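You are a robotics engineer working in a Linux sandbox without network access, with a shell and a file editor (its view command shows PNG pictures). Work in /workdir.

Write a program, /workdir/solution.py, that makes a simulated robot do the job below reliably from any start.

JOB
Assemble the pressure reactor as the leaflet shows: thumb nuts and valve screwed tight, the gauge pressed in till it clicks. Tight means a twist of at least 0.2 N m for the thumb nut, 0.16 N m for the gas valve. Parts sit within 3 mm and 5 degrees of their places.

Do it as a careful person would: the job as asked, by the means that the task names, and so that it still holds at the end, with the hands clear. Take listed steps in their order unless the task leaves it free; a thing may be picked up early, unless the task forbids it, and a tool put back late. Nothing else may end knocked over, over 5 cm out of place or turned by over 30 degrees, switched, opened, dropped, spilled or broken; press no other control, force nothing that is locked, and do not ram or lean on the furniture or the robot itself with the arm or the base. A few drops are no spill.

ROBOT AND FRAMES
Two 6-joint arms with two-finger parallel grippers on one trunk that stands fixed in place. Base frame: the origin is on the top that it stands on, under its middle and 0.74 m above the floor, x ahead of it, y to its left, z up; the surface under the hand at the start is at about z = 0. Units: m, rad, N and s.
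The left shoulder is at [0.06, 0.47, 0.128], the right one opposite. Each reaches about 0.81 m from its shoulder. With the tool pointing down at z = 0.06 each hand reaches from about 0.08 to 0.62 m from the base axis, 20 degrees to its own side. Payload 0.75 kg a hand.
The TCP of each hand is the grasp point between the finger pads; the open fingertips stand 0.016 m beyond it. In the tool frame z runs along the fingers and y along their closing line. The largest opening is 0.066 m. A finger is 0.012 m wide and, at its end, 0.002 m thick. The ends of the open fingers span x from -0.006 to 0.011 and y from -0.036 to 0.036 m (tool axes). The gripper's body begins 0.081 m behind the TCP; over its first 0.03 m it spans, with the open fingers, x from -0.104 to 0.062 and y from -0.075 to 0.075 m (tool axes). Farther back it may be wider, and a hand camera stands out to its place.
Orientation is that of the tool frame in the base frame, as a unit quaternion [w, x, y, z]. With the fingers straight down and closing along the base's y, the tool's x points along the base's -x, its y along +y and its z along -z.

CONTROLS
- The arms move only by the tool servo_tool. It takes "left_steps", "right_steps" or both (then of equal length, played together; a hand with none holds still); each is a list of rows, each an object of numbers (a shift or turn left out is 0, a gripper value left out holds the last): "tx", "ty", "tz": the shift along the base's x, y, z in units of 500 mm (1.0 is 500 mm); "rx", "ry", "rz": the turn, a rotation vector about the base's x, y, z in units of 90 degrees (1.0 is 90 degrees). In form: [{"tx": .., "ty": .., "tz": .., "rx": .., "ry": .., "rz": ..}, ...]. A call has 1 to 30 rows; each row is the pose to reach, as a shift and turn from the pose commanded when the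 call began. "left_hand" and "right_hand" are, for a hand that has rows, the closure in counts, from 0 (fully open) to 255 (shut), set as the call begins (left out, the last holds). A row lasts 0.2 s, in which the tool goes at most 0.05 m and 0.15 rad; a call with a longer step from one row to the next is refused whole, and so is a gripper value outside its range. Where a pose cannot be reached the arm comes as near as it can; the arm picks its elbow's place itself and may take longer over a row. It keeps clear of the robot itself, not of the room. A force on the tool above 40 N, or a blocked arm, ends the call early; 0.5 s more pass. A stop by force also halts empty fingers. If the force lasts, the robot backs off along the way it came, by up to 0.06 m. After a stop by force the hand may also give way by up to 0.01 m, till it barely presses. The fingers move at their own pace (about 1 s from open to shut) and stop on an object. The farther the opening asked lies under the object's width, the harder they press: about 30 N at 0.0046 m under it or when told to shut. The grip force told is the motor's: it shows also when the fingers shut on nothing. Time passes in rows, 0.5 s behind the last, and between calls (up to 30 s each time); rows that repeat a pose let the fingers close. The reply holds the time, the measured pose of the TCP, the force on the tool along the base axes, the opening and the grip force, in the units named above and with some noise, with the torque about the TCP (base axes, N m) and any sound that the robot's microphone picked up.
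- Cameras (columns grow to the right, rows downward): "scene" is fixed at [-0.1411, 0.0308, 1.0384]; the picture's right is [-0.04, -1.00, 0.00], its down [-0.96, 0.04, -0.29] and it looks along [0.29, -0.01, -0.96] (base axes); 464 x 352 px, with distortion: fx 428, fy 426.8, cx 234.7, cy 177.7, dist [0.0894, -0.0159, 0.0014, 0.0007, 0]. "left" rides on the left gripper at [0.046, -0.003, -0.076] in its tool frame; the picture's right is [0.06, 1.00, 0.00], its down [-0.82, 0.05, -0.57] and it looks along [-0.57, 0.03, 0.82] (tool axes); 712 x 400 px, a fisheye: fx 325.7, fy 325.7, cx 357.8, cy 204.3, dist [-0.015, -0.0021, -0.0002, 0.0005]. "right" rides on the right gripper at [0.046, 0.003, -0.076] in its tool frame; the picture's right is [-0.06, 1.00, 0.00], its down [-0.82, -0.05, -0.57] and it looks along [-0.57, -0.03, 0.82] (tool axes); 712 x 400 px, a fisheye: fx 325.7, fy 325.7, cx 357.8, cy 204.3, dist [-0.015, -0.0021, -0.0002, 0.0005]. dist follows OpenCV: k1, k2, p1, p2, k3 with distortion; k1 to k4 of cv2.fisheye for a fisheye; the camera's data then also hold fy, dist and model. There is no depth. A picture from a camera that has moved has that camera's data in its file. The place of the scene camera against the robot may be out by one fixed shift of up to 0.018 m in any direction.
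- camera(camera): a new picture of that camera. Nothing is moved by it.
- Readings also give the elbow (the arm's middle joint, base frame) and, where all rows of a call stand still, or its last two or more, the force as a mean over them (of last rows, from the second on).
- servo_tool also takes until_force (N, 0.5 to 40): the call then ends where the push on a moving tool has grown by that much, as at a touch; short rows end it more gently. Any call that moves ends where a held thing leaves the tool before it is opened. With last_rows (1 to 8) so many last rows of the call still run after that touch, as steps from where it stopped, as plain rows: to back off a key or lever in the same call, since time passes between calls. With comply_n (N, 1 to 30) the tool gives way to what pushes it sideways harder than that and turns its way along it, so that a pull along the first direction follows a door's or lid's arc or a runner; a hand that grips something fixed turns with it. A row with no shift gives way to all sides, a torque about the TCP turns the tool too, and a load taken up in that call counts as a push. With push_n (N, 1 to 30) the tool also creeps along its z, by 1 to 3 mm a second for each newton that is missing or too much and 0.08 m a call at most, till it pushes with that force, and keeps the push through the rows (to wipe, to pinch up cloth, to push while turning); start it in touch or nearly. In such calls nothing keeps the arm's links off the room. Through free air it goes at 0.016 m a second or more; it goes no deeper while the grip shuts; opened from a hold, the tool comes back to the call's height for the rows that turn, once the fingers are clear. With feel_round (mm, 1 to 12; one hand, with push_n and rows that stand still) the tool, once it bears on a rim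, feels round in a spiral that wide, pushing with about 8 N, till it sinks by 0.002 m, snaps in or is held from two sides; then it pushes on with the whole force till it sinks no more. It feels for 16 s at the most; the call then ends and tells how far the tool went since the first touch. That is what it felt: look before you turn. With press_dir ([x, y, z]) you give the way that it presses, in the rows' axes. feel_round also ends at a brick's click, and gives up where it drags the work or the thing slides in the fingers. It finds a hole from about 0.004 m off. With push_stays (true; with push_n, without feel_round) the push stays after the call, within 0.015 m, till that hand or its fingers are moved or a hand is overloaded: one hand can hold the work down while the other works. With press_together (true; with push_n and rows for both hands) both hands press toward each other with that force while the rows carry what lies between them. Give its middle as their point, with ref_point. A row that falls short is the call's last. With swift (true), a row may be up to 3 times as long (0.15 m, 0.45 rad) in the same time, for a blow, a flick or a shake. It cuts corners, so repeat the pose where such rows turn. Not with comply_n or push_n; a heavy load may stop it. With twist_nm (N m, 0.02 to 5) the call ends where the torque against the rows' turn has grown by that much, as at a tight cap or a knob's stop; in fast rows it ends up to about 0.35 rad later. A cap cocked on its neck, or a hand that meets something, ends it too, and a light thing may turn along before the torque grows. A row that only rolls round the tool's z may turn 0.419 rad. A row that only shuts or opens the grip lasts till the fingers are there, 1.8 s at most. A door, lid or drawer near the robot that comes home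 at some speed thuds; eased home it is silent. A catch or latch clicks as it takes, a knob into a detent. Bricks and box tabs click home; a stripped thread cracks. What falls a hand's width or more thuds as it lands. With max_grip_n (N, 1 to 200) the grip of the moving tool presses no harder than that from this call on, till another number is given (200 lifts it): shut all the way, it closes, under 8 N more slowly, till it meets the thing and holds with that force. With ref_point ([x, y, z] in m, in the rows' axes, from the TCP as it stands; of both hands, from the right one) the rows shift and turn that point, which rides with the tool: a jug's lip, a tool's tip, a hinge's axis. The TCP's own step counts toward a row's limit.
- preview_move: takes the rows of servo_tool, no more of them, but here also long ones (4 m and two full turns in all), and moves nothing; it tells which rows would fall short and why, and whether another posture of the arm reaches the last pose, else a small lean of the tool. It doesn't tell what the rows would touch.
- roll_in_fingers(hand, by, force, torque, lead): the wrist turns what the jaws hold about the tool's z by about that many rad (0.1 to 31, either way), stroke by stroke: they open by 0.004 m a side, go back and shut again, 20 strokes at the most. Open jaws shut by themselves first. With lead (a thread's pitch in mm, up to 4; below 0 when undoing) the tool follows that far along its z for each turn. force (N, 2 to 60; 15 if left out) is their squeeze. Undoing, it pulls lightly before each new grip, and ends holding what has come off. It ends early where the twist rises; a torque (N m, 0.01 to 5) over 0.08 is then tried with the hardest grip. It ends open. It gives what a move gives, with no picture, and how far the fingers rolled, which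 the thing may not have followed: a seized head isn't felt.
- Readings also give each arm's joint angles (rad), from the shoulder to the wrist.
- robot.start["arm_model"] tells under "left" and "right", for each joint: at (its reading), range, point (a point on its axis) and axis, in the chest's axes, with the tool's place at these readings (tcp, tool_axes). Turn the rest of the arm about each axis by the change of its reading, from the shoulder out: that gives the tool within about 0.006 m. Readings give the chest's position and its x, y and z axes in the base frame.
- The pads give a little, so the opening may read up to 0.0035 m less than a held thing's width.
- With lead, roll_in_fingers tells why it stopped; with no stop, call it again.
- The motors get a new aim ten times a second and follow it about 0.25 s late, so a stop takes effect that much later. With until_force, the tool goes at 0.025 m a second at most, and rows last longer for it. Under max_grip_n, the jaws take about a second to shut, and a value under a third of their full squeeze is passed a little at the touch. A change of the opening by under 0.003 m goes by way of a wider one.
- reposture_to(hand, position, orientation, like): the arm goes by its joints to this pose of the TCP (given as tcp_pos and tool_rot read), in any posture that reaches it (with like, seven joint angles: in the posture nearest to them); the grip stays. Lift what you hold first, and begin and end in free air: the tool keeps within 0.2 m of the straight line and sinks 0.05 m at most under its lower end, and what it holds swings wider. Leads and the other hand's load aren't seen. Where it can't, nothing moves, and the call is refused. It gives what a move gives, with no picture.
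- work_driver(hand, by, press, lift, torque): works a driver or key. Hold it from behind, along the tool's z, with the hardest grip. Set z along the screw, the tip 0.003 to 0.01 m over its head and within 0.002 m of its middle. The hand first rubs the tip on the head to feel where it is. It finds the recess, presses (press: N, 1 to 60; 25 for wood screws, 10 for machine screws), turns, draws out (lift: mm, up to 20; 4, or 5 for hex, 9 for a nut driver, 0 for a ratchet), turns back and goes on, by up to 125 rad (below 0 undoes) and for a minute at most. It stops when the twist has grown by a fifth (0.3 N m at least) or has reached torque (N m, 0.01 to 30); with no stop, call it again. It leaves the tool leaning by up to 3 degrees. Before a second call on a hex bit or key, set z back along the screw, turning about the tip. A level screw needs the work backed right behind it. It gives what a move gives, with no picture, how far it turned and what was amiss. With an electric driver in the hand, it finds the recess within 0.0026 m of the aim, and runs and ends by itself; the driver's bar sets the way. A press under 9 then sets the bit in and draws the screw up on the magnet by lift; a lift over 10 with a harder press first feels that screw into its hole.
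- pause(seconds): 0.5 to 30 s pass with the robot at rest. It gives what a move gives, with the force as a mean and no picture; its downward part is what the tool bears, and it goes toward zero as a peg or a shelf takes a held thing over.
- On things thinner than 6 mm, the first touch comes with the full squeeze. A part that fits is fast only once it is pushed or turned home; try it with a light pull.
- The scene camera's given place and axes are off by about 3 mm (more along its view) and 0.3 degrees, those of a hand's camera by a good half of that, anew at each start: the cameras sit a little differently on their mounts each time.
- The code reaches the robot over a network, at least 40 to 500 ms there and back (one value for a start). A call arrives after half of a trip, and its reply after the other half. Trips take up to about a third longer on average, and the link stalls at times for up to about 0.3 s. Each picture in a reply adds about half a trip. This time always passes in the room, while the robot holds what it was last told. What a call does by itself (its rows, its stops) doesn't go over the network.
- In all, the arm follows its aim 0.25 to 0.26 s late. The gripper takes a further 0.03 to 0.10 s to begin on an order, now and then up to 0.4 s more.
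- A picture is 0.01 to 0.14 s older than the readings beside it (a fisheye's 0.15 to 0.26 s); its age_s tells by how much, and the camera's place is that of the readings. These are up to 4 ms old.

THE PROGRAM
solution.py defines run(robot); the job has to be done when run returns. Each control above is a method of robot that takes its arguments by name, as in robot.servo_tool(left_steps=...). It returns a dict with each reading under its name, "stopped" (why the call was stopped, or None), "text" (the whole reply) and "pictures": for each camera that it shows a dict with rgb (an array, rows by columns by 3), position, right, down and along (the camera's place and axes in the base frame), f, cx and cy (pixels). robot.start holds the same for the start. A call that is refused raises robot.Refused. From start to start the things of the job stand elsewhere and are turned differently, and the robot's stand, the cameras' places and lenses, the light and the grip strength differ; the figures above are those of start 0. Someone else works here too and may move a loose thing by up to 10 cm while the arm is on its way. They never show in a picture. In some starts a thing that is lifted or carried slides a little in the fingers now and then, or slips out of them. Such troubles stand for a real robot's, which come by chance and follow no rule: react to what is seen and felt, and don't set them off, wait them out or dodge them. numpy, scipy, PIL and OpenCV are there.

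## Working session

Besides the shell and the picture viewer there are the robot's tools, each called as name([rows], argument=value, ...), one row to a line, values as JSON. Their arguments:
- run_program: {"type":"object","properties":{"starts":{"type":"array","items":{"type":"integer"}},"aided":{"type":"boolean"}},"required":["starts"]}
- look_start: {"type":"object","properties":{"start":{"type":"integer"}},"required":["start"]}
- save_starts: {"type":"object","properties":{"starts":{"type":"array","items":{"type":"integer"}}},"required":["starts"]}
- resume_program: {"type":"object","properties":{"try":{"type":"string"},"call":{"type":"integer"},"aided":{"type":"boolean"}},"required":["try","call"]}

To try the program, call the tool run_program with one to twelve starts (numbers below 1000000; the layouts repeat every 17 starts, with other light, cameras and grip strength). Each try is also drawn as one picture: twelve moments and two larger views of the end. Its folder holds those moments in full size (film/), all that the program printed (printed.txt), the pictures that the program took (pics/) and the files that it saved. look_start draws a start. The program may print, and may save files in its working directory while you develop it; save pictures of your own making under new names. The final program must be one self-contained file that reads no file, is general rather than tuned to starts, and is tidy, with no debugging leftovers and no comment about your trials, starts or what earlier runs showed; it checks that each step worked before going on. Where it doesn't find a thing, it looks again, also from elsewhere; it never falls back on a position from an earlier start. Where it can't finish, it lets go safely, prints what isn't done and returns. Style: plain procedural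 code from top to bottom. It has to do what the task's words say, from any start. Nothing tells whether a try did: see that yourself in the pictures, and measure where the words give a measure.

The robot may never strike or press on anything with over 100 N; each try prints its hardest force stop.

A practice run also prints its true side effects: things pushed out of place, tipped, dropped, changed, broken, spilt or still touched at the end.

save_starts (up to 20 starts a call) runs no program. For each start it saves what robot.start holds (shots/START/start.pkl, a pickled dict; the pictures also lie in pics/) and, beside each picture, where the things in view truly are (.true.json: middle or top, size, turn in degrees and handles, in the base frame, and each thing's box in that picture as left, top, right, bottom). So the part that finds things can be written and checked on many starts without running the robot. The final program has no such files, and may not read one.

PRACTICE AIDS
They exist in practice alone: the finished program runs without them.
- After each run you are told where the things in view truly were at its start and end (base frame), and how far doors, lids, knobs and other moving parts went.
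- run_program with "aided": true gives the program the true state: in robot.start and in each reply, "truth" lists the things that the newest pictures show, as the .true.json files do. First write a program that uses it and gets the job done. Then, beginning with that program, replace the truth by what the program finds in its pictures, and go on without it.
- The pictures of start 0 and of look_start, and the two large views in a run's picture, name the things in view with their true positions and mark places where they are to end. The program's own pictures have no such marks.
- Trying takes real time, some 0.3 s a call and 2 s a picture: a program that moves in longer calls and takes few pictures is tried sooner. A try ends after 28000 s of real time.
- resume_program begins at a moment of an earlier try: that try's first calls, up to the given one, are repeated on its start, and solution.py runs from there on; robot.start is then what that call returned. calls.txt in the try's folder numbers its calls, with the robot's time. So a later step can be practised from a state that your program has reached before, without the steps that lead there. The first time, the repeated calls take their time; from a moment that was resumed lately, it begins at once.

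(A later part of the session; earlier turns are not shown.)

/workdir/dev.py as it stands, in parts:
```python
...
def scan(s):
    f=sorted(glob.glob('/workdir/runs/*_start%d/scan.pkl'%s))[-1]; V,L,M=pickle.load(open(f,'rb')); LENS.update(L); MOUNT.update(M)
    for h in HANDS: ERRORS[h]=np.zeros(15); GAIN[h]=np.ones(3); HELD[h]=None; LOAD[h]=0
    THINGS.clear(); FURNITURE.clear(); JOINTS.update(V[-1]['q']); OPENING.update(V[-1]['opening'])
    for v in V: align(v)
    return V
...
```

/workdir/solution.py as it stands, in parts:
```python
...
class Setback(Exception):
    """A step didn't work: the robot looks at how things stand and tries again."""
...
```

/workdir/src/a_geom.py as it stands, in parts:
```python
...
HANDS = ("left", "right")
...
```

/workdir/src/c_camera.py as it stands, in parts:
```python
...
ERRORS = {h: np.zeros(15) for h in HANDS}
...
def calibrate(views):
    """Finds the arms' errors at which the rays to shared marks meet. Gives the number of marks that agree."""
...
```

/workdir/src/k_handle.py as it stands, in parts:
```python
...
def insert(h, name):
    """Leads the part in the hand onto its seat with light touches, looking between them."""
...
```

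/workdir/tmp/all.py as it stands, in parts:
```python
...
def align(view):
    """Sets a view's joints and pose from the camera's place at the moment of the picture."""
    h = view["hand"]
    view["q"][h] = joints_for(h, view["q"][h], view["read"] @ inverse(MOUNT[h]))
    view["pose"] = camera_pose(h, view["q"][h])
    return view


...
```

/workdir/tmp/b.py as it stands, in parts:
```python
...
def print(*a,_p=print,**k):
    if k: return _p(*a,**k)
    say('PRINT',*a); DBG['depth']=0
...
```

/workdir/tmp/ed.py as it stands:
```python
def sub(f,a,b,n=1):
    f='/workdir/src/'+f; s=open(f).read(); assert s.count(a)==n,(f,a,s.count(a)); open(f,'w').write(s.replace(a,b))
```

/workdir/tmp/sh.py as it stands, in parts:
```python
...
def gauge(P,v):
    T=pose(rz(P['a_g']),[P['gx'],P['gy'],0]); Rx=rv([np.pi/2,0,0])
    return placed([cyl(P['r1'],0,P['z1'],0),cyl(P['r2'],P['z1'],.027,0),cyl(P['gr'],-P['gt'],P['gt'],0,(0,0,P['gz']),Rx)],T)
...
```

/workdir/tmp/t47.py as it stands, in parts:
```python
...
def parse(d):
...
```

```bash
cd /workdir && cat src/a_geom.py src/b_shapes.py src/c_camera.py
```

```text
import cv2
import numpy as np
from scipy.spatial.transform import Rotation

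cv2.setNumThreads(1)

MM = 0.001
DEG = np.pi / 180
X, Y, Z = np.eye(3)
HANDS = ("left", "right")
OTHER = {"left": "right", "right": "left"}
RANDOM = np.random.default_rng(0)


# ---------------------------------------------------------------- geometry

def pose(R=np.eye(3), p=(0, 0, 0)):
    R, p = np.asarray(R), np.asarray(p)
    T = np.zeros(np.broadcast_shapes(R.shape[:-2], p.shape[:-1]) + (4, 4))
    T[..., :3, :3], T[..., :3, 3], T[..., 3, 3] = R, p, 1
    return T


def shift(*p):
    return pose(p=np.hstack(p))


def turn(axis, angle):
    """Pose (or stack of poses) turned about the x, y or z axis (0, 1, 2)."""
    i, j = (axis + 1) % 3, (axis + 2) % 3
    T = np.zeros(np.shape(angle) + (4, 4))
    T[..., 3, 3] = T[..., axis, axis] = 1
    T[..., i, i] = T[..., j, j] = np.cos(angle)
    T[..., j, i] = np.sin(angle)
    T[..., i, j] = -T[..., j, i]
    return T


def inverse(T):
    R = np.swapaxes(T[..., :3, :3], -1, -2)
    return pose(R, -(R @ T[..., :3, 3:])[..., 0])


def apply(T, points):
    return points @ np.swapaxes(T[..., :3, :3], -1, -2) + T[..., None, :3, 3]


def norm(v):
    return np.sqrt(np.einsum("...i,...i", v, v))


def unit(v):
    return v / (norm(v)[..., None] + 1e-12)


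def wrap(angle, period=2 * np.pi):
    return (angle + period / 2) % period - period / 2


def rotvec(T):
    return Rotation.from_matrix(T[..., :3, :3]).as_rotvec()


def twist(x):
    """Pose from a rotation vector followed by a shift."""
    return pose(cv2.Rodrigues(np.array(x[:3], float))[0], x[3:])


def difference(A, B):
    """Turn and shift, in base axes, that take pose B to pose A."""
    return np.concatenate([rotvec(A @ inverse(B)), A[..., :3, 3] - B[..., :3, 3]], -1)


def grid(*ranges):
    """All combinations of the ranges' values, as one flat array for each range."""
    return [values.ravel() for values in np.meshgrid(*ranges, indexing="ij")]


def tilt(T):
    return np.arccos(np.clip(T[..., 2, 2], -1, 1))


def yaw(T):
    return np.arctan2(T[..., 1, 0] - T[..., 0, 1], T[..., 0, 0] + T[..., 1, 1])


# ---------------------------------------------------------------- the arms

SHOULDER = {"left": np.array([0.06, 0.47, 0.128]), "right": np.array([0.06, -0.47, 0.128])}
SIGN = {"left": -1, "right": 1}
UPPER_ARM, UPPER_BEND, FOREARM, WRIST_TO_TCP = 0.30594, 0.1974, 0.3, 0.1997
LOW = np.array([-3.054, -1.815, 0.035, -3.054, -1.8326, -3.054])
HIGH = np.array([3.054, 1.2217, 3.1067, 3.054, 2.199, 3.054])
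DOWN = turn(1, np.pi)
LOAD = {h: 0.0 for h in HANDS}


def links(h, q):
    """Frames at the shoulder, the elbow, the wrist (before and after its roll) and the TCP."""
    s = SIGN[h]
    waist = shift(SHOULDER[h]) @ turn(2, s * q[..., 0])
    elbow = waist @ turn(1, q[..., 1] + UPPER_BEND) @ shift(UPPER_ARM * Z) @ turn(1, q[..., 2] - UPPER_BEND)
    wrist = elbow @ shift(FOREARM * Z) @ turn(2, s * q[..., 3])
    tool = wrist @ turn(1, q[..., 4]) @ turn(2, s * q[..., 5]) @ shift(WRIST_TO_TCP * Z)
    return waist, elbow, wrist, tool


def forward(h, q):
    return links(h, q)[3]


def joint_axes(h, q):
    """Direction of each joint's axis, and a point on it."""
    waist, elbow, wrist, tool = links(h, q)
    s = SIGN[h]
    axes = [s * waist[..., :3, 2], waist[..., :3, 1], elbow[..., :3, 1],
            s * wrist[..., :3, 2], wrist[..., :3, 1], s * tool[..., :3, 2]]
    points = [F[..., :3, 3] for F in (waist, waist, elbow, wrist, wrist, tool)]
    return np.stack(axes, -2), np.stack(points, -2)


def jacobian(h, q, point):
    """Turn (three rows) and shift of a point on the tool (three rows) for each joint."""
    axes, points = joint_axes(h, q)
    return np.swapaxes(np.concatenate([axes, np.cross(axes, point[..., None, :] - points)], -1), -1, -2)


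def solve_arm(h, T):
    """Joint angles for tool poses, with the elbow up; NaN out of reach."""
    s = SIGN[h]
    w = T[..., :3, 3] - T[..., :3, 2] * WRIST_TO_TCP - SHOULDER[h]
    azimuth = np.arctan2(w[..., 1], w[..., 0])
    c = (norm(w) ** 2 - UPPER_ARM ** 2 - FOREARM ** 2) / (2 * UPPER_ARM * FOREARM)
    bend = np.arccos(np.where(np.abs(c) < 1, c, np.nan))
    lean = np.arctan2(norm(w[..., :2]), w[..., 2]) - np.arctan2(FOREARM * np.sin(bend), UPPER_ARM + FOREARM * c)
    M = turn(1, -lean - bend) @ turn(2, -azimuth) @ T
    return np.stack([s * azimuth, lean - UPPER_BEND, bend + UPPER_BEND, s * np.arctan2(M[..., 1, 2], M[..., 0, 2]),
                     tilt(M), s * np.arctan2(M[..., 2, 1], -M[..., 2, 0])], -1)


def weight_torque(h, q, load=None):
    """Torque of the arm's weight and load about each joint; the links bend under it."""
    axes, points = joint_axes(h, q)
    hand = 0.55 * points[..., 3, :] + 0.45 * points[..., 5, :]
    torque = 0
    for mass, centre, joints in ((0.8, points[..., 1:3, :].mean(-2), 2), (0.75, points[..., 2:4, :].mean(-2), 3),
                                 (0.6, hand, 5), (LOAD[h] if load is None else load, points[..., 5, :], 5)):
        torque = torque + (np.cross(centre[..., None, :] - points, -9.8 * mass * Z) * axes).sum(-1) * (np.arange(6) < joints)
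    return torque


# ---------------------------------------------------------------- shapes

BENCH, STEEL, WHITE, BLACK, BRASS, RED, GREEN, BLUE = range(8)
SOLID = np.dtype([("pose", float, (4, 4)), ("half", float, 3), ("flare", float, 4), ("round", bool),
                  ("bore", float), ("colour", int), ("edges", bool)])


def block(x, y, z, colour, place=np.eye(4), edges=True, flare=(0, 0, 0, 0)):
    """A box that spans the ranges x, y and z, in mm; flare leans its four sides."""
    low, high = np.array([x, y, z], float).T * MM
    return np.array([(place @ shift((low + high) / 2), (high - low) / 2, flare, False, 0, colour, edges)], SOLID)


def drum(radius, z, colour, place=np.eye(4), edges=True, bore=0):
    """A cylinder or tube along z, in mm."""
    solid = block((-radius, radius), (-radius, radius), z, colour, place, edges)
    solid["round"], solid["bore"] = True, bore * MM
    return solid


def joined(*shapes):
    return np.concatenate([np.zeros(0, SOLID), *shapes])


def placed(shape, T):
    shape = shape.copy()
    shape["pose"] = T @ shape["pose"]
    return shape


STUDS = [shift(x * 0.029, y * 0.029, 0) for x, y in ((1, 1), (-1, -1), (1, -1), (-1, 1))]
SIDEWAYS = turn(1, np.pi / 2)
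SHAPES = {
    "reactor": joined(block((-65, 65), (-65, 65), (0, 10), BLUE), drum(44, (10, 81.5), BLUE), drum(31, (81.5, 99), BLACK),
                      drum(52, (99, 112), STEEL, bore=22.5), *[drum(3.7, (112, 140), STEEL, T) for T in STUDS],
                      block((-12, 12), (-88, 88), (0, 8), STEEL, edges=False)),
    "liner": joined(drum(22, (0, 91), WHITE, bore=18), drum(18, (0, 5), WHITE, edges=False)),
    "lid": joined(drum(22, (6, 15), WHITE), drum(17.5, (0, 6), WHITE)),
    "gasket": drum(29, (0, 6), RED, bore=23.3),
    "head": joined(drum(52, (0, 9), STEEL), drum(26, (9, 23), STEEL), drum(9, (23, 31), STEEL, edges=False),
                   drum(4.5, (31, 42), STEEL), *[drum(4.3, (9, 9.1), BLACK, T) for T in STUDS]),
    "nut": joined(drum(12.6, (19, 31), BRASS), drum(8, (0, 19), BRASS)),
    "valve": joined(drum(9.2, (22, 29), GREEN, shift(0, 0, 0.0315) @ SIDEWAYS), drum(9, (44, 60), BRASS),
                    block((-12.6, 12.6), (-12.6, 12.6), (14, 43.6), STEEL), drum(9, (0, 14), STEEL)),
    "gauge": joined(drum(24.8, (-10.7, 10.7), BLACK, shift(0, 0, 0.05) @ SIDEWAYS), drum(7.6, (13, 26), BRASS),
                    drum(4, (0, 13), BRASS), drum(22.6, (10.7, 11), WHITE, shift(0, 0, 0.05) @ SIDEWAYS)),
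    "board": block((-110, 110), (-65, 65), (0, 12), WHITE),
    "stand": joined(drum(26, (-14, 0), WHITE, edges=False), drum(21, (0, 5), WHITE)),
    "leaflet": block((0, 3), (-210, 210), (0, 297), WHITE, turn(1, 27 * DEG)),
}
ROUND_KINDS = ("liner", "lid", "gasket", "nut")
MASS = dict(head=0.7, valve=0.12, liner=0.08, gauge=0.08)


def hand_shape(opening):
    finger = joined(block((-16, 20), (0, 14), (-50, 16), BLACK, edges=False, flare=(-0.39, -0.33, -0.36, 0)),
                    block((-26, 32), (0, 28), (-73, -50), BLACK, edges=False))
    mirrored = finger.copy()
    mirrored["pose"][:, 1, 3] *= -1
    mirrored["flare"] = finger["flare"][:, [0, 1, 3, 2]]
    return joined(placed(finger, shift(0, opening / 2, 0)), placed(mirrored, shift(0, -opening / 2, 0)),
                  block((-32, 30), (-75, 75), (-112, -73), BLACK, edges=False),
                  block((-118, -32), (-36, 36), (-190, -88), BLACK, edges=False), drum(38, (-230, -112), BLACK, edges=False))


def arm_shape(h, q):
    waist, elbow, wrist, _ = links(h, q)
    upper = waist @ turn(1, q[1])
    return joined(drum(35, (-30, 330), BLACK, upper, False), drum(35, (-60, 320), BLACK, elbow, False),
                  drum(75, (-128, 30), BLACK, waist, False))


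def cast(solids, eye, directions):
    """How far each ray runs till it meets a solid, and which one it meets (-1: none)."""
    R, offset = solids["pose"][:, :3, :3], solids["pose"][:, :3, 3] - eye
    size = norm(solids["half"]) + np.abs(solids["flare"]).sum(1) * solids["half"][:, 2]
    gap = (offset ** 2).sum(1) - size ** 2
    ray, k = np.nonzero(directions @ offset.T > np.where(gap > 0, np.sqrt(np.abs(gap)), -np.inf))
    o = -(offset[:, None] @ R)[k, 0]
    v = np.einsum("ni,nij->nj", directions[ray], R[k]) + 1e-12
    half, flare = solids["half"][k], solids["flare"][k]

    def outward(p):
        p = np.repeat(p, 2, 1) * [1, -1, 1, -1, 1, -1]
        p[:, :4] -= flare * p[:, 4:5]
        return p

    def circle(radius):
        a, b = (v[:, :2] ** 2).sum(1), (o[:, :2] * v[:, :2]).sum(1)
        root = np.sqrt(np.maximum(b * b - a * ((o[:, :2] ** 2).sum(1) - radius ** 2), 0))
        return (-b - root) / a, (-b + root) / a

    rate = outward(v)
    t = (np.repeat(half, 2, 1) - outward(o)) / rate
    enter, leave = circle(np.where(solids["round"][k], half[:, 0], 9))
    near = np.maximum(np.where(rate < 0, t, -np.inf).max(1), enter)
    far = np.minimum(np.where(rate > 0, t, np.inf).min(1), leave)
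    enter, leave = circle(solids["bore"][k])
    near = np.where((near > enter) & (near < leave), leave, near)
    depth = np.full((len(directions), len(solids) + 1), np.inf)
    depth[ray, k + 1] = np.where((far > near) & (near > 0), near, np.inf)
    return depth.min(1), depth.argmin(1) - 1


def outline(solids, eye, spacing):
    """Points on the edges and contours of solids as seen from the eye, and the edges' directions."""
    points, tangents = [np.zeros((0, 3))], [np.zeros((0, 3))]
    for solid in solids[solids["edges"]]:
        T, half = solid["pose"], solid["half"]
        o = (eye - T[:3, 3]) @ T[:3, :3]
        step, lines, p, t = spacing * norm(o), [], [], []
        if solid["round"]:
            for radius, z in ((half[0], half[2]), (half[0] * (half[2] > MM), -half[2]), (solid["bore"], half[2])):
                a = np.linspace(0, 2 * np.pi, int(np.clip(2 * np.pi * radius / step, 8, 72)) * (radius > 0), endpoint=False)
                p.append(np.c_[radius * np.cos(a), radius * np.sin(a), z + 0 * a])
                t.append(np.c_[-np.sin(a), np.cos(a), 0 * a])
            if norm(o[:2]) > 1.05 * half[0] and half[2] > MM:
                a = np.arctan2(o[1], o[0]) + np.array([1, -1]) * np.arccos(half[0] / norm(o[:2]))
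                lines = [(2, np.array([np.cos(b), np.sin(b), 0])) for b in a]
        else:
            lines = [(k, np.roll([0, a, b], k)) for k in range(3) for a in (1, -1) for b in (1, -1)]
        for k, middle in lines:
            n = int(np.clip(2 * half[k] / step, 2, 30))
            t.append(np.tile(np.eye(3)[k], (n, 1)))
            p.append((middle + t[-1] * ((2 * np.arange(n) + 1) / n - 1)[:, None]) * half)
        points.append(apply(T, np.vstack(p)))
        tangents.append(np.vstack(t) @ T[:3, :3].T)
    return np.vstack(points), np.vstack(tangents)


def distance(solids, points):
    """Distance from each point to the nearest solid; below zero inside it."""
    best = np.full(points.shape[:-1], 1.0)
    for solid in solids:
        p = (points - solid["pose"][:3, 3]) @ solid["pose"][:3, :3]
        out = np.abs(p) - solid["half"]
        if solid["round"]:
            radius = np.hypot(p[..., 0], p[..., 1])
            out[..., 0] = np.maximum(radius - solid["half"][0], solid["bore"] - radius if solid["bore"] else -1)
            out[..., 1] = -1
        best = np.minimum(best, norm(np.maximum(out, 0)) + np.minimum(out.max(-1), 0))
    return best


# ---------------------------------------------------------------- cameras and calibration

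# For each arm: joint offsets, sag under its own weight, turn and shift of the camera on its mount.
DOUBT = np.r_[np.array([2, 1, 1, 4, 3, 4, 0.15, 0.15, 0.15, 0.2, 0.2, 0.2]) * DEG, [1.5 * MM] * 3]
ERRORS = {h: np.zeros(15) for h in HANDS}
MOUNT, LENS = {}, {}


def bent(h, q, errors=None):
    """True joint angles for readings."""
    errors = ERRORS[h] if errors is None else errors
    return q + errors[:6] + weight_torque(h, q) * np.r_[0, errors[6:8], 0, errors[8], 0]


def camera_mount(h, errors=None):
    return MOUNT[h] @ twist((ERRORS[h] if errors is None else errors)[9:])


def camera_pose(h, q, errors=None):
    return forward(h, bent(h, q, errors)) @ camera_mount(h, errors)


def project(h, camera, points):
    lens, p = LENS[h], (points - camera[:3, 3]) @ camera[:3, :3]
    r = np.hypot(p[..., 0], p[..., 1]) + 1e-12
    angle = np.arctan2(r, p[..., 2])
    square, (k1, k2, k3, k4) = np.minimum(angle, 1.6) ** 2, map(float, lens["dist"])
    scale = angle * (1 + square * (k1 + square * (k2 + square * (k3 + square * k4)))) / r
    return np.stack([p[..., 0] * scale * lens["f"] + lens["cx"], p[..., 1] * scale * lens["fy"] + lens["cy"]], -1)


def rays(h, pixels):
    """Directions, in the camera's axes, in which pixels look."""
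    lens = LENS[h]
    p = (pixels - [lens["cx"], lens["cy"]]) / [lens["f"], lens["fy"]]
    angle = r = norm(p) + 1e-12
    for _ in range(3):
        angle = r / np.polyval([*lens["dist"][::-1], 1], angle ** 2)
    return np.concatenate([p * (np.sin(angle) / r)[..., None], np.cos(angle)[..., None]], -1)


def in_frame(h, pixels, margin=3):
    lens = LENS[h]
    inside = ((pixels > margin) & (pixels < np.array(lens["size"]) - 1 - margin)).all(-1)
    return inside & (norm(pixels - [lens["cx"], lens["cy"]]) < 1.05 * lens["f"] - margin)


def sample(image, pixels):
    flat = pixels.reshape(-1, 2).astype(np.float32)
    padded = np.vstack([flat, np.zeros((1024 - len(flat) % 1024, 2), np.float32)]).reshape(-1, 1024, 2)
    values = cv2.remap(image, padded, None, cv2.INTER_LINEAR, borderMode=cv2.BORDER_REPLICATE)
    return values.reshape(-1, *image.shape[2:])[:len(flat)].reshape(pixels.shape[:-1] + image.shape[2:]).astype(np.float32)


def robot_in(view):
    """The solids of both arms as they stood when the picture was taken."""
    h, shapes = view["hand"], []
    for side in HANDS:
        q = bent(side, view["q"][side])
        tool = view["pose"] @ inverse(camera_mount(h)) if side == h else forward(side, q)
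        shapes += [placed(hand_shape(view["opening"][side]), tool), arm_shape(side, q)]
    return joined(*shapes)


def features(view):
    """Directions and descriptors of the picture's marks that are not on the robot."""
    h, camera = view["hand"], view["pose"]
    grey = cv2.cvtColor(view["rgb"], cv2.COLOR_RGB2GRAY)
    marks, descriptors = cv2.SIFT_create(1200, contrastThreshold=0.015).detectAndCompute(grey, None)
    if len(marks) < 8:
        return np.zeros((0, 3)), np.zeros((0, 128), np.float32)
    pixels = cv2.KeyPoint_convert(marks).astype(float) - 0.25
    around = rays(h, pixels[:, None] + [[0, 0], [9, 0], [-9, 0], [0, 9], [0, -9]])
    hidden = cast(robot_in(view), camera[:3, 3], around.reshape(-1, 3) @ camera[:3, :3].T)[1].reshape(-1, 5).max(1) >= 0
    keep = ~hidden & in_frame(h, pixels, 6)
    return around[keep, 0], np.sqrt(descriptors / descriptors.sum(1, keepdims=True))[keep]


def matches(views):
    """Marks that two pictures share: the pictures' numbers and the two directions."""
    found, pairs = [features(view) for view in views], []
    for i, (a, first) in enumerate(found):
        for j, (b, second) in enumerate(found[:i]):
            if min(len(a), len(b)) < 8:
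                continue
            likeness = first @ second.T
            best = likeness.argmax(1)
            top = 1 - np.partition(likeness, -2, 1)[:, -2:]
            good = np.flatnonzero((top[:, 1] < 0.6 * top[:, 0]) & (likeness.argmax(0)[best] == np.arange(len(a))))
            good = good[np.argsort(top[good, 1] / top[good, 0])[:80]]
            pairs.append(np.c_[np.full(len(good), i), np.full(len(good), j), a[good], b[best[good]]])
    return np.vstack(pairs)


def calibrate(views):
    """Finds the arms' errors at which the rays to shared marks meet. Gives the number of marks that agree."""
    pairs = matches(views)
    i, j = pairs[:, :2].T.astype(int)
    hands = np.array([view["hand"] for view in views])
    q = np.array([view["q"][view["hand"]] for view in views])

    def misses(x):
        T = np.zeros((len(views), 4, 4))
        for h, errors in zip(HANDS, x.reshape(2, -1) * DOUBT):
            T[hands == h] = camera_pose(h, q[hands == h], errors)
        a, b = np.einsum("nij,nj->ni", T[i, :3, :3], pairs[:, 2:5]), np.einsum("nij,nj->ni", T[j, :3, :3], pairs[:, 5:])
        base = T[i, :3, 3] - T[j, :3, 3]
        across = np.cross(a, base)
        return (across * b).sum(1) / np.sqrt((across ** 2 + np.cross(b, base) ** 2).sum(1) + 1e-5) * LENS["left"]["f"]

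    x = np.concatenate([ERRORS[h] / DOUBT for h in HANDS])
    for scale in (30, 20, 14, 10, 7, 5, 3, 2, 1.4, 1, 0.7, 0.5, 0.5, 0.5):
        miss = misses(x)
        J = np.stack([misses(x + 1e-4 * step) - miss for step in np.eye(len(x))], 1) / 1e-4
        weight = 1 / (1 + (miss / scale) ** 2) ** 2 / (2 * scale) ** 2
        x = x - np.linalg.solve((J.T * weight) @ J + np.eye(len(x)), (J.T * weight) @ miss + x)
    ERRORS.update(zip(HANDS, x.reshape(2, -1) * DOUBT))
    for view in views:
        view["pose"] = camera_pose(view["hand"], view["q"][view["hand"]])
    return int((np.abs(misses(x)) < 1).sum())
```

```bash
cd /workdir && cat src/f_clear.py src/j_plan.py
```

```text
# ---------------------------------------------------------------- keeping clear

STATE, JOINTS, OPENING = dict(level=0.0, clicked=False, caution=9 * MM), {}, {}
HELD = {h: None for h in HANDS}
HAND_CORE = np.vstack([[[0, -23, -29], [0, 23, -29]], np.transpose(grid([-41, -10, 21], [-37, 0, 37], [-206, -99]))]) * MM
ARM_BASE = block((-143, 53), (-49, 49), (-185, -71), BLACK)
TRUNK = joined(drum(50, (0, 48), BLACK), drum(30, (48, 110), BLACK))


def tool(h):
    """Where the tool truly is."""
    return forward(h, bent(h, JOINTS[h]))


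def reading(h, T):
    """The joint readings at which the tool truly has the poses T; NaN where the arm can't work."""
    true = q = solve_arm(h, T)
    for _ in range(3):
        q = q + true - bent(h, q)
    usable = ((q > LOW + 0.05) & (q < HIGH - 0.05)).all(-1) & (q[..., 2] > UPPER_BEND + 13 * DEG) & (q[..., 4] > 0.25)
    return np.where(usable[..., None], q, np.nan)


def hand_balls(opening):
    """Spheres (x, y, z and radius, in the tool's frame) that cover the hand, with a margin round its body."""
    z, side, across = grid([15, 11, 6, 0, -8, -18, -30, -45, -60], [-1, 1], [0, 0.5, 1])
    root = np.minimum((16 - z) / 66, 1)
    radius = 1 + 12 * root
    x = (1 - across) * (-6 - 20 * root + radius) + across * (6 + 26 * root - radius)
    fingers = np.c_[x, side * (opening / MM / 2 + radius), z, radius]
    rail = np.transpose(grid([-13, 11], [-56, -28, 0, 28, 56], [-94], [30]))
    mount = np.transpose(grid([-93, -55], [-12, 12], [-116, -162], [40]))
    rest = [[46, 0, -98, 32], [52, 0, -125, 36], [0, 0, -140, 48], [0, 0, -200, 52]]
    return np.vstack([fingers, rail, mount, rest]) * MM


def load_balls(kind, grasp):
    """Spheres that cover a held thing; grasp is its pose in the tool's frame."""
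    balls = []
    for solid in SHAPES[kind]:
        radius = min(solid["half"].min(), 0.012)
        spans = [np.linspace(radius - half, half - radius, int(np.ceil(half / max(radius, 0.007)))) for half in solid["half"]]
        centres = np.transpose(grid(*spans))
        if solid["round"]:
            centres[:, :2] *= np.minimum(1, (solid["half"][0] - radius) / (norm(centres[:, :2]) + 1e-9))[:, None]
        balls.append(np.c_[apply(grasp @ solid["pose"], centres), np.full(len(centres), radius)])
    return np.vstack(balls)


def carried(h):
    """Spheres over the hand as it is, with what it holds."""
    balls = hand_balls(OPENING[h])
    return balls if HELD[h] is None else np.vstack([balls, load_balls(HELD[h]["kind"], HELD[h]["grasp"])])


def surroundings(h=None, without=()):
    """The solids in the room; for a hand also the other arm, but not its own load."""
    things = [thing for thing in THINGS.values() if not any(thing is skipped for skipped in (*without, HELD.get(h)))]
    shapes = [POLE, solids_of(things), *FURNITURE.values()]
    if h:
        other = OTHER[h]
        shapes += [placed(hand_shape(OPENING[other]), tool(other)), arm_shape(other, bent(other, JOINTS[other]))]
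    return joined(*shapes)


def own_room(h, q, balls):
    """For each posture, how much nearer the robot lets a hand come to its trunk and to that arm's base and upper arm."""
    waist, _, _, T = links(h, np.nan_to_num(q))
    hand, upper_arm = apply(T, HAND_CORE) - SHOULDER[h], (waist @ turn(1, np.nan_to_num(q[:, 1])))[:, None, :3, 2]
    beside = hand - upper_arm * np.clip((hand * upper_arm).sum(-1, keepdims=True), 0.031, 0.33)
    trunk = distance(TRUNK, apply(T, balls[:, :3])) - balls[:, 3]
    return np.hstack([trunk, distance(ARM_BASE, hand) - 0.087, norm(beside) - 0.091]).min(1) - STATE["caution"]


def gaps_to(h, q, balls, solids):
    """For each posture, the arm's gaps to each solid, to the bench and to itself, up to 3 cm."""
    waist, elbow, wrist, T = links(h, bent(h, np.nan_to_num(q)))
    arm = [elbow + share * (end - elbow) for end, shares in ((wrist, (0, 0.2, 0.4, 0.6, 0.8)), (waist, (0.25, 0.5))) for share in shares]
    centres = np.concatenate([apply(T, balls[:, :3]), np.stack(arm, 1)[..., :3, 3]], 1)
    radii, squares = np.r_[balls[:, 3], np.full(len(arm), 0.05)], norm(centres) ** 2
    gaps = np.c_[np.ones((len(q), len(solids))), (centres[..., 2] - radii).min(1) - STATE["level"], own_room(h, q, balls)]
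    for solid, column in zip(solids[:, None], gaps.T):
        p, reach = solid["pose"][0, :3, 3], norm(solid["half"][0]) + radii + 0.03
        row, ball = np.nonzero(squares - 2 * (centres.reshape(-1, 3) @ p).reshape(squares.shape) + p @ p < reach ** 2)
        if len(row):
            np.minimum.at(column, row, distance(solid, centres[row, ball]) - radii[ball])
    return np.where(np.isnan(q).any(1, keepdims=True), -1, np.minimum(gaps, 0.03))


def room(h, q, balls, solids):
    return gaps_to(h, q, balls, solids).min(1)


def between(h, stops, step=0.035):
    """Postures along straight joint moves through the stops, at most a step apart and a matching turn."""
    path = [stops[0]]
    for start, end in zip(stops, stops[1:]):
        T = forward(h, np.linspace(start, end, 9))
        ways = difference(T[1:], T[:-1])
        rows = int(8 * max(norm(ways[:, :3]).max() / 3.1, norm(ways[:, 3:]).max()) / step) + 1
        path.append(np.linspace(start, end, rows + 1)[1:])
    return np.vstack(path)


def escapes(h, q):
    """Postures by which the hand can leave a place: rising by the shoulder, backing along its fingers or rising straight."""
    T = forward(h, bent(h, q))
    backward, upward = reading(h, T @ pose(p=np.outer([-0.05, -0.11], Z))), reading(h, shift(0.12 * Z) @ T)
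    lifted = q - np.outer([0, 0.12, 0.3, 0.55], np.eye(6)[1])
    return [stop for stop in (*lifted[:2], backward[0], lifted[2], upward, backward[1], lifted[3]) if not np.isnan(stop).any()]


def routes(h, start, goal):
    """Ways from one posture to another: direct, by the escapes at both ends, and by random detours."""
    first, last = escapes(h, start), escapes(h, goal)
    for i, j in sorted(zip(*grid(range(len(first)), range(len(last)))), key=sum):
        yield [start, first[i], last[j], goal]
    random = np.random.default_rng(0)
    for _ in range(50):
        detour = (start + goal) / 2 + random.normal([0, -0.3, 0, 0, 0, 0], [0.3, 0.3, 0.3, 0.4, 0.3, 1.0])
        detour = np.clip(detour, np.maximum(LOW + 0.1, [-9, -9, 0.5, -9, 0.3, -9]), HIGH - 0.1)
        yield [start, random.choice(first), detour, random.choice(last), goal]


def route(h, goal):
    """A path to a posture that keeps 25 mm clear, or at least 10 mm, and less only near its ends; None if there is none."""
    start, balls, solids = JOINTS[h], carried(h), surroundings(h)
    at_ends = gaps_to(h, np.array([start, goal]), balls, solids)
    at_ends = np.minimum(at_ends, at_ends.min(1, keepdims=True).clip(min=3 * MM))
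    ends, best, widest = forward(h, np.array([start, goal]))[:, :3, 3], None, 10 * MM
    for stops in routes(h, start, goal):
        path = between(h, stops)
        fine = np.vstack([path, (path[1:] + path[:-1]) / 2])
        gaps, away = gaps_to(h, fine, balls, solids), norm(forward(h, fine)[:, None, :3, 3] - ends)
        width = gaps[gaps < (at_ends + 0.15 * away[..., None]).min(1) - 2 * MM].min(initial=1)
        if width > 25 * MM:
            return path
        if width > widest + MM:
            best, widest = path, width
    return best


# ---------------------------------------------------------------- choosing grasps

GRASP = np.dtype([("hand", "U5"), ("tool", float, (4, 4)), ("width", float), ("opening", float), ("cost", float), ("load", float)])
# Where parts can be held: a frame whose z is the feature's axis, its width and how far the fingertips go past its
# middle (in mm), a cost, and the azimuths of its flats if it isn't round.
HOLDS = {
    "liner": [(shift(0, 0, 0.077), 44, 11, 0, None), (shift(0, 0, 0.04), 44, 11, 0.9, None)],
    "lid": [(shift(0, 0, 0.011), 44, 4, 0, None), (shift(0, 0, 0.007), 44, 4, 0.6, None)],
    "gasket": [(shift(0, 0, 0.003), 58, 6, 0, None), (shift(0, 0, 0.003), 58, 2.5, 0.6, None)],
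    "head": [(shift(0, 0, 0.0175), 52, 5, 0, None)],
    "nut": [(shift(0, 0, 0.025), 25.2, 7, 0, None), (shift(0, 0, 0.009), 16, 5, 0.5, None),
            (shift(0, 0, 0.0155) @ SIDEWAYS, 31, 5, 0.9, (90, 270))],
    "valve": [(shift(0, 0, 0.033), 25.2, 8, 0, (0, 180)), (shift(0, 0, 0.054), 18, 5, 0.3, None),
              (shift(0, 0, 0.007), 18, 5, 1.2, None), (shift(0.0255, 0, 0.0315) @ SIDEWAYS, 18.4, 5, 1.5, None)],
    "gauge": [(shift(0, 0, 0.05), 21.6, 8, 0, (90, 270)), (shift(0, 0, 0.05) @ SIDEWAYS, 49.6, 6, 0.4, None),
              (shift(0, 0, 0.018), 15.2, 5, 1.2, None)],
}


def grasps(kind, fineness=1):
    """Grasps for a kind of part. Each comes with the fingers well open, and at a higher cost narrow and shallow."""
    found = []
    for frame, width, depth, cost, flats in HOLDS[kind]:
        pitch, azimuth = grid(np.arange(-168, 181, 12 / fineness), flats or np.arange(0, 360, 15 / fineness))
        fingers = hand_balls(width * MM)
        for play, reach, extra in ((8, depth, 0), (4.5, 0.6 * depth, 0.3)):
            tools = frame @ turn(2, np.array(azimuth) * DEG) @ turn(1, pitch * DEG) @ DOWN @ shift(0, 0, (reach - 16) * MM)
            tools = tools[(distance(SHAPES[kind], apply(tools, fingers[:, :3])) - fingers[:, 3]).min(1) > -1.2 * MM]
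            found += [(h, T, width * MM, min(width + 2 * play, 66) * MM, cost + extra + 1.2 * slant, MASS.get(kind, 0))
                      for h in HANDS for T, slant in zip(tools, tilt(tools @ DOWN))]
    return np.array(found, GRASP)


GRASPS = {kind: grasps(kind) for kind in HOLDS}
TRIED = {name: [] for name in PARTS}
PLAY = 9 * MM
# Heights of a part's foot over the reactor's: where it first touches, where it is let go, and where it ends.
HEIGHTS = {"liner": (0.112, 0.056, 0.032), "lid": (0.123, 0.118, 0.117), "gasket": (0.132, 0.12, 0.112),
           "head": (0.14, 0.118, 0.118), "nut": (0.14, 0.134, 0.1265), "valve": (0.16, 0.154, 0.149),
           "gauge": (0.209, 0.198, 0.198)}
SEATS = {name: STUDS[NUTS.index(name)] if name in NUTS else np.eye(4) for name in PARTS}
ANY_HEADING = attitudes([0], range(0, 360, 15))
HEADINGS = dict(head=attitudes([0], range(0, 360, 90)), gauge=attitudes([0], [180]))
# Ways to put a part down: its tilt and spin as it is let go, the tilt that it then topples to, and how far it drops.
UPRIGHT, LYING = [(0, 0, 0, 0)], [(90, spin, 90, 0) for spin in range(0, 360, 30)]
RESTING = dict(nut=UPRIGHT + LYING + [(110, spin, 90, 0) for spin in range(0, 360, 60)],
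               liner=UPRIGHT + LYING, valve=UPRIGHT + LYING[3::3],
               lid=UPRIGHT + [(180, 0, 180, 0)] + [(72, spin, 0, 0.03) for spin in range(0, 360, 30)],
               gauge=LYING[::6] + [(65, 90, 65, 0), (65, 270, 65, 0), (15, 180, 90, 0), (25, 180, 90, 0)])


def seat_of(name):
    """The foot of the upright line on which a part belongs."""
    return THINGS["reactor"]["pose"] @ SEATS[name]


def goals_of(name):
    """The poses at which a part may be let go on the reactor, and how far over them it is brought first."""
    touch, release, _ = HEIGHTS[kind_of(name)]
    return seat_of(name) @ shift(release * Z) @ HEADINGS.get(name, ANY_HEADING), max(touch, 0.13) + 0.03 - release


def reserve(q, load=0):
    """How far postures are from the joints' limits, from stretched ones and from all that the shoulder can lift:
    1 is ample, 0 or less too near."""
    limits = np.minimum(q - LOW, HIGH - q).min(-1) - 0.15
    least = np.min([limits / 0.3, (q[..., 2] - UPPER_BEND - 17 * DEG) / (15 * DEG), (q[..., 4] - 0.35) / 0.25], 0)
    if load > 0.3:
        able = least > 0
        least[able] = np.minimum(least[able], (10.5 - np.abs(weight_torque("right", q[able], load)[:, 1])) / 0.6)
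    return np.minimum(np.nan_to_num(least), 1)


def ease(poses, options, solids, rise, play=None):
    """For each pose of a part and each grasp: the room and reach for coming to it and rising from it, up to 2, or -inf."""
    tools, scores = poses[:, None] @ options["tool"], np.full((len(poses), len(options)), -np.inf)
    openings = options["opening"] if play is None else options["width"] + play
    for h, opening in set(zip(options["hand"], openings)):
        where = np.nonzero((options["hand"] == h) & (openings == opening) & (reserve(solve_arm(h, tools)) > 0))
        T = tools[where]
        q = reading(h, np.array([T, T @ shift(0, 0, -0.02), T @ shift(0, 0, -0.045), shift(rise * Z) @ T]))
        reach = reserve(q, options["load"][0]).min(0)
        gap = np.where(reach > 0, 0.008, 0)
        for postures in q[:3]:
            able = gap > 1.5 * MM
            gap[able] = np.minimum(gap[able], room(h, postures[able], hand_balls(opening), solids))
        scores[where] = np.where(gap > 1.5 * MM, gap / 0.008 + reach, -np.inf)
    return scores


def placings(name, options, others):
    """For each grasp, how well it serves to put a part on the reactor."""
    goals, rise = goals_of(name)
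    if name in HEADINGS:
        return ease(goals, options, others, rise, PLAY).max(0)
    traits = np.c_[options["hand"] == "left", options["width"], options["tool"][:, 2]].round(4) + 0.0
    _, first, alike = np.unique(traits, axis=0, return_index=True, return_inverse=True)
    return ease(goals, options[first], others, rise, PLAY).max(0)[alike]


def free_spots(thing, others):
    """Places on the bench that are well clear of everything else, those near the middle first."""
    spots = np.transpose(grid(np.arange(0.08, 0.44, 0.02), np.arange(-0.34, 0.35, 0.02), [STATE["level"]]))
    size = 0.8 * norm(points_of(thing) - middle(thing)).max()
    gaps = np.min([distance(others, spots + height * Z) for height in (0.006, 0.05, 0.11)], 0) - size
    merit, chosen = np.where(gaps > 0.012, 4 * np.minimum(gaps, 0.07) - norm(spots - [0.2, 0, 0]), -np.inf), []
    while len(chosen) < 10 and np.isfinite(merit.max()):
        chosen.append(spots[merit.argmax()])
        merit[norm(spots - chosen[-1]) < 0.07] = -np.inf
    return np.reshape(chosen, (-1, 3))


def rough_gaps(solids, points):
    """Distances from points to the solids, looked up in a coarse grid."""
    cells, where = np.unique(np.round(points / 0.02 + 64).astype(int) @ [128 * 128, 128, 1], return_inverse=True)
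    return distance(solids, (np.transpose(np.unravel_index(cells, (128,) * 3)) - 64) * 0.02)[where].reshape(points.shape[:-1])


def shortlist(frames, rest, options, scores, solids):
    """For each place on the bench, the grasps that promise most by their scores, the reach and the rough room."""
    balls, promise = hand_balls(options["width"].min() + PLAY), np.full((len(frames), len(options)), -np.inf)
    above = (apply(rest @ options["tool"], balls[:, :3])[..., 2] - balls[:, 3]).min(1) > 1.5 * MM
    bulk = balls[[-22, -13, -12, -11, -6, -5, -3, -1]]
    for h in HANDS:
        able = np.flatnonzero(above & np.isfinite(scores) & (options["hand"] == h))
        tools = frames[:, None] @ rest @ options["tool"][able]
        reach = reserve(solve_arm(h, shift(0.03 * Z) @ tools), options["load"][0])
        f, k = np.nonzero(reach > 0)
        gaps = (rough_gaps(solids, apply(tools[f, k], bulk[:, :3])) - bulk[:, 3]).min(1)
        promise[f, able[k]] = np.where(gaps > 0, reach[f, k] + scores[able[k]] + np.minimum(gaps / 0.03, 1) - 1, -np.inf)
    return np.argsort(-promise, 1)[:, :20:2], promise.max(1)


def relay(thing, options, picks, places, others):
    """The grasp and the place on the bench by which a part gets nearest to being put on the reactor, and their score."""
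    kind, spots, ideas = thing["kind"], free_spots(thing, others), []
    places, frames = places - options["cost"], (pose(p=spots)[:, None] @ ANY_HEADING).reshape(-1, 4, 4)
    for lean, spin, toppled, drop in RESTING.get(kind, UPRIGHT):
        release, rest = (resting(kind, T) for T in attitudes([lean, toppled], [0], [spin]))
        first, there = shortlist(frames, shift(drop * Z) @ release, options, picks, others)
        second, onward = shortlist(frames, rest, options, places, others)
        order = np.argsort(-np.minimum(there, 2) - np.maximum(onward, -3))
        ideas += [(frames[k] @ shift(drop * Z) @ release, frames[k] @ rest, first[k], second[k], 0.5 * (lean != toppled))
                  for k in order[:20:2] if np.isfinite(there[k])]
    best = (-np.inf, None, None)
    for goal, end, first, second, cost in ideas:
        there = np.minimum(picks[first] + ease(goal[None], options[first], others, 0.04)[0], 2.5)
        onward = (places[second] + ease(end[None], options[second], others, 0.05)[0]).max()
        score = min(there.max(), onward) if np.isfinite(onward) else there.max() - 9 + (end[2, 2] > thing["pose"][2, 2] + 0.3)
        if score - cost > best[0]:
            best = (score - cost, options[first[there.argmax()]], goal)
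    return best


def pickings(name, options):
    """For each grasp, how well it serves to take a part from where it lies; those like earlier tries count less."""
    thing = THINGS[name]
    afloat = lowest(solids_of([thing])) - STATE["level"]
    brushing = 2 * MM - afloat * (afloat < 7 * MM)  # the fingertips may brush what the part lies on
    scores = ease((shift(brushing * Z) @ thing["pose"])[None], options, surroundings(), 0.05)[0]
    for T in TRIED[name]:
        scores -= 0.7 * np.exp(-norm(difference(thing["pose"] @ options["tool"], T) / np.repeat([0.5, 0.025], 3)) ** 2)
    return scores


def plan(name):
    """A grasp for a part (None if there is none), and a place on the bench if it has to be put down and taken anew on its way."""
    thing = THINGS[name]
    options, others = GRASPS[thing["kind"]], surroundings(without=[thing])
    picks = pickings(name, options)
    if picks.max() < 1.2:
        finer = grasps(thing["kind"], 3)
        scores = pickings(name, finer)
        best = np.argsort(-scores)[:60]
        options, picks = np.r_[options, finer[best]], np.r_[picks, scores[best]]
    places = placings(name, options, others)
    direct = picks + places - options["cost"]
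    score, grasp, goal = (-np.inf, None, None) if direct.max() > 1.2 else relay(thing, options, picks - options["cost"] / 3, places, others)
    if score - 0.7 > direct.max():
        return grasp, goal
    return options[direct.argmax()] if np.isfinite(direct.max()) else None, None


def as_held(h):
    """The grasp that a hand has now, as the only option."""
    return np.array([(h, inverse(HELD[h]["grasp"]), HELD[h]["width"], 0, 0, LOAD[h])], GRASP)


def place_for(h):
    """A pose on the bench at which a hand can let go of what it holds, if possible the one that it came from."""
    thing, others = HELD[h], surroundings(without=[HELD[h]])
    frames = (pose(p=free_spots(thing, others))[:, None] @ ANY_HEADING).reshape(-1, 4, 4)
    ways = [way for way in RESTING.get(thing["kind"], UPRIGHT) if way[0] == way[2]]
    rests = [resting(thing["kind"], attitudes([lean], [0], [spin])[0]) for lean, spin, _, _ in ways]
    goals = np.vstack([thing["origin"][None], *[frames @ rest for rest in rests]])
    scores = ease(shift(2 * MM * Z) @ goals, as_held(h), others, 0.04, PLAY)[:, 0] - 0.3 * tilt(goals)
    scores[0] += 1.2 if goals[0, 2, 3] < 0.08 else -np.inf
    return goals[np.argmax(scores + 0.6 * RANDOM.random(len(goals)) * (np.arange(len(goals)) > 0))]


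def plan_shove(name):
    """How shut fingertips can move a part toward free bench, pushing it from behind or else pressed on its top:
    a hand, its first pose, how far it presses down from there, and its way."""
    thing, others = THINGS[name], surroundings(without=[THINGS[name]])
    shape, points, eye = solids_of([thing]), apply(thing["pose"], inner_points(thing["kind"])), middle(thing) + Z
    tops = eye + unit(points - eye) * cast(shape, eye, unit(points - eye))[0][:, None]
    tops = tops[tops[:, 2] > tops[:, 2].max() - 2 * MM]
    crest = tops[np.argmax(distance(others, tops + 0.03 * Z) - 0.9 * norm(tops - tops.mean(0)))]
    on_top, far, heading = grid([1, 0], [0.025, 0.05], np.arange(0, 360, 30) * DEG)
    ahead, foot = turn(2, heading)[:, :3, 0], np.r_[points.mean(0)[:2], lowest(shape) + 6 * MM]
    behind = foot - ahead * (((foot - points) @ ahead.T).max(0)[:, None] + 12 * MM)
    starts, moves = np.where(on_top[:, None], crest + 5 * MM * Z, behind), far[:, None] * ahead
    ways = moves + 12 * MM * (1 - on_top[:, None]) * ahead
    tools = attitudes([0, 15, 30, 45], range(0, 360, 30), range(0, 360, 45)) @ DOWN @ shift(0, 0, -0.016)
    options = np.array([(h, T, 0, 0, 0, 0) for h in HANDS for T in tools], GRASP)
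    scores = np.minimum(ease(pose(p=starts), options, joined(others, shape), 0.04), ease(pose(p=starts + ways), options, others, 0.04))
    open_way = np.min([distance(others, points + share * moves[:, None] + 2 * MM * Z) for share in (0.2, 0.5, 1)], (0, 2)) > -MM
    gain = np.where(open_way, 40 * distance(others, crest + moves + 0.03 * Z) - on_top, -np.inf)
    merit = scores + gain[:, None] - tilt(options["tool"] @ DOWN) + 0.4 * RANDOM.random(scores.shape)
    if not np.isfinite(merit.max()):
        raise Setback(f"the {name} can't be reached where it is")
    way, option = np.unravel_index(merit.argmax(), merit.shape)
    return str(options["hand"][option]), shift(starts[way]) @ options["tool"][option], 8 * MM * on_top[way], ways[way]
```

```bash
cd /workdir && grep -hi "calib" runs/04[2-5]*/log.txt | cut -c1-80 | head -30; grep -n "calibrate" tmp/dbg.py src/*.py
```

```text
src/c_camera.py:97:def calibrate(views):
src/h_look.py:57:    calibrate(views)
```

```bash
cd /workdir && find . -name "scan*.pkl" | head -30; cat tmp/t4.py | head -30
```

```text
./runs/029_start106/scan.pkl
./runs/029_start107/scan.pkl
./runs/030_start113/scan.pkl
./runs/029_start103/scan.pkl
./runs/029_start109/scan.pkl
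./runs/030_start116/scan.pkl
./runs/030_start111/scan.pkl
./runs/029_start110/scan.pkl
./runs/029_start102/scan.pkl
./runs/029_start105/scan.pkl
./runs/030_start114/scan.pkl
./runs/030_start112/scan.pkl
./runs/030_start119/scan.pkl
./runs/030_start122/scan.pkl
./runs/029_start104/scan.pkl
./runs/030_start117/scan.pkl
./runs/030_start118/scan.pkl
./runs/029_start108/scan.pkl
./runs/030_start115/scan.pkl
import sys; sys.path.insert(0,'/workdir')
from dev import *
for s in map(int,sys.argv[1:]):
    V=cal(s); t0=time.process_time(); TL=truthlist(V); o=[]; take_stock(V)
    pickle.dump((THINGS,FURNITURE,STATE['level']),open('/workdir/tmp/w_%d.pkl'%s,'wb'))
    off=np.r_[THINGS['reactor']['pose'][:2,3]-REACT[s%17],0]
    for n in PARTS:
        k=kind_of(n); tr=[u for u in TL if NAME[u['name']]==k]; t=THINGS.get(n)
        if t is None: o.append('NO '+k); continue
        if not tr: o.append('??'+k); continue
        c=centre(t)-off; u=min(tr,key=lambda u:norm(u['centre']-c)); e=norm(u['centre']-c)*1e3; dt=tilt(t['pose'])/DEG-u['tilt']
        o.append('%s%s %d/%d %.2f'%('**' if e>8 or abs(dt)>8 else '',k[:3],e,dt,t['match']))
    print(s,'lev %.1f'%(STATE['level']*1e3),' | '.join(o),'cpu %.0f'%(time.process_time()-t0),flush=True)
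```

```bash
cd /workdir && grep -n "def cal" -A22 dev.py | head -50
```

```text
65:def cal(s):
66-    V=scan(s); f='/workdir/tmp/c_%d.pkl'%s
67-    if os.path.exists(f):
68-        E,G=pickle.load(open(f,'rb')); ERRORS.update(E); GAIN.update(G)
69-        for v in V: align(v)
70-    else:
71-        calibrate(V); balance(V); pickle.dump((ERRORS,GAIN),open(f,'wb'))
72-    return V
73-def loadall(f):
74-    o=[]; f=open('/workdir/runs/'+f,'rb')
75-    while True:
76-        try: o.append(pickle.load(f))
77-        except (EOFError,pickle.UnpicklingError): return o
78-def runviews(run):
79-    V=loadall(run+'/views.pkl'); return {v['n']:v for v in V}
80-def decoded(v):
81-    return dict(v,rgb=cv2.imdecode(v['rgb'],1)) if v['rgb'].ndim<3 else dict(v)
82-def setup_fit(f,V):
83-    for a,b in zip((LENS,MOUNT,ERRORS,GAIN,LOAD),f['cal']): a.update(b)
84-    SEATED.clear(); SEATED.update(f['seated']); SHAPES['reactor']=joined(BARE_REACTOR,*[placed(SHAPES[kind_of(n)],SEATS[n]@T) for n,T in SEATED.items()])
85-    return [dict(decoded(V[n]),pose=T,doubt=d) for n,T,d in f['v0']]
86-def state(run,k=-1):
87-    c=loadall(run+'/ck.pkl'); c=c[k] if isinstance(k,int) else [x for x in c if k in str(x['tag'])][-1]
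```

```bash
cd /workdir && cat > tmp/t48.py <<'E'
import sys; sys.path.insert(0,'/workdir')
from dev import *
for s in list(range(102,120))+[122]:
    V=scan(s)
    for h in HANDS: ERRORS[h]=np.zeros(15)
    for v in V: align(v)
    print(s,calibrate(V),end='; ',flush=True)
E
timeout 500 python3 tmp/t48.py
```

```text
102 997; 103 1153; 104 1168; 105 1154; 106 1122; 107 1030; 108 1269; 109 1367; 110 1219; 111 1273; 112 1033; 113 1054; 114 839; 115 718; 116 771; 117 706; 118 960; 119 539; 122 656; 
```

```bash
cd /workdir && python3 - <<'E'
import sys; sys.path.insert(0,'tmp')
from ed import sub
sub('h_look.py','''    calibrate(views)
''','''    if calibrate(views) < 120:
        raise Setback("the pictures share too few marks")
''')
sub('a_geom.py','''import cv2
import numpy as np
''','''"""Assembles the pressure reactor: liner, lid, gasket, head, four thumb nuts, gas valve and gauge.

The hands' cameras survey the bench, which also tells the arms' errors. Things are found by fitting simple solids to
the pictures' edges. One hand leads each part onto its seat while the other watches it from the side.
"""

import cv2
import numpy as np
''')
E
cat src/*.py > solution.py && python3 -c "
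import ast,re
s=open('solution.py').read(); t=ast.parse(s)
names=[n.name for n in t.body if isinstance(n,(ast.FunctionDef,ast.ClassDef))]+[x.id for n in t.body if isinstance(n,ast.Assign) for a in n.targets for x in ast.walk(a) if isinstance(x,ast.Name)]
print('unused',[n for n in names if len(re.findall(r'\b'+n+r'\b',s))<2]); print('dups',{n for n in names if names.count(n)>1})
import solution; print(len(s.split('\n')))"; grep -n "open(\|pickle\|truth" solution.py
```

```text
unused ['run']
dups set()
1975
```

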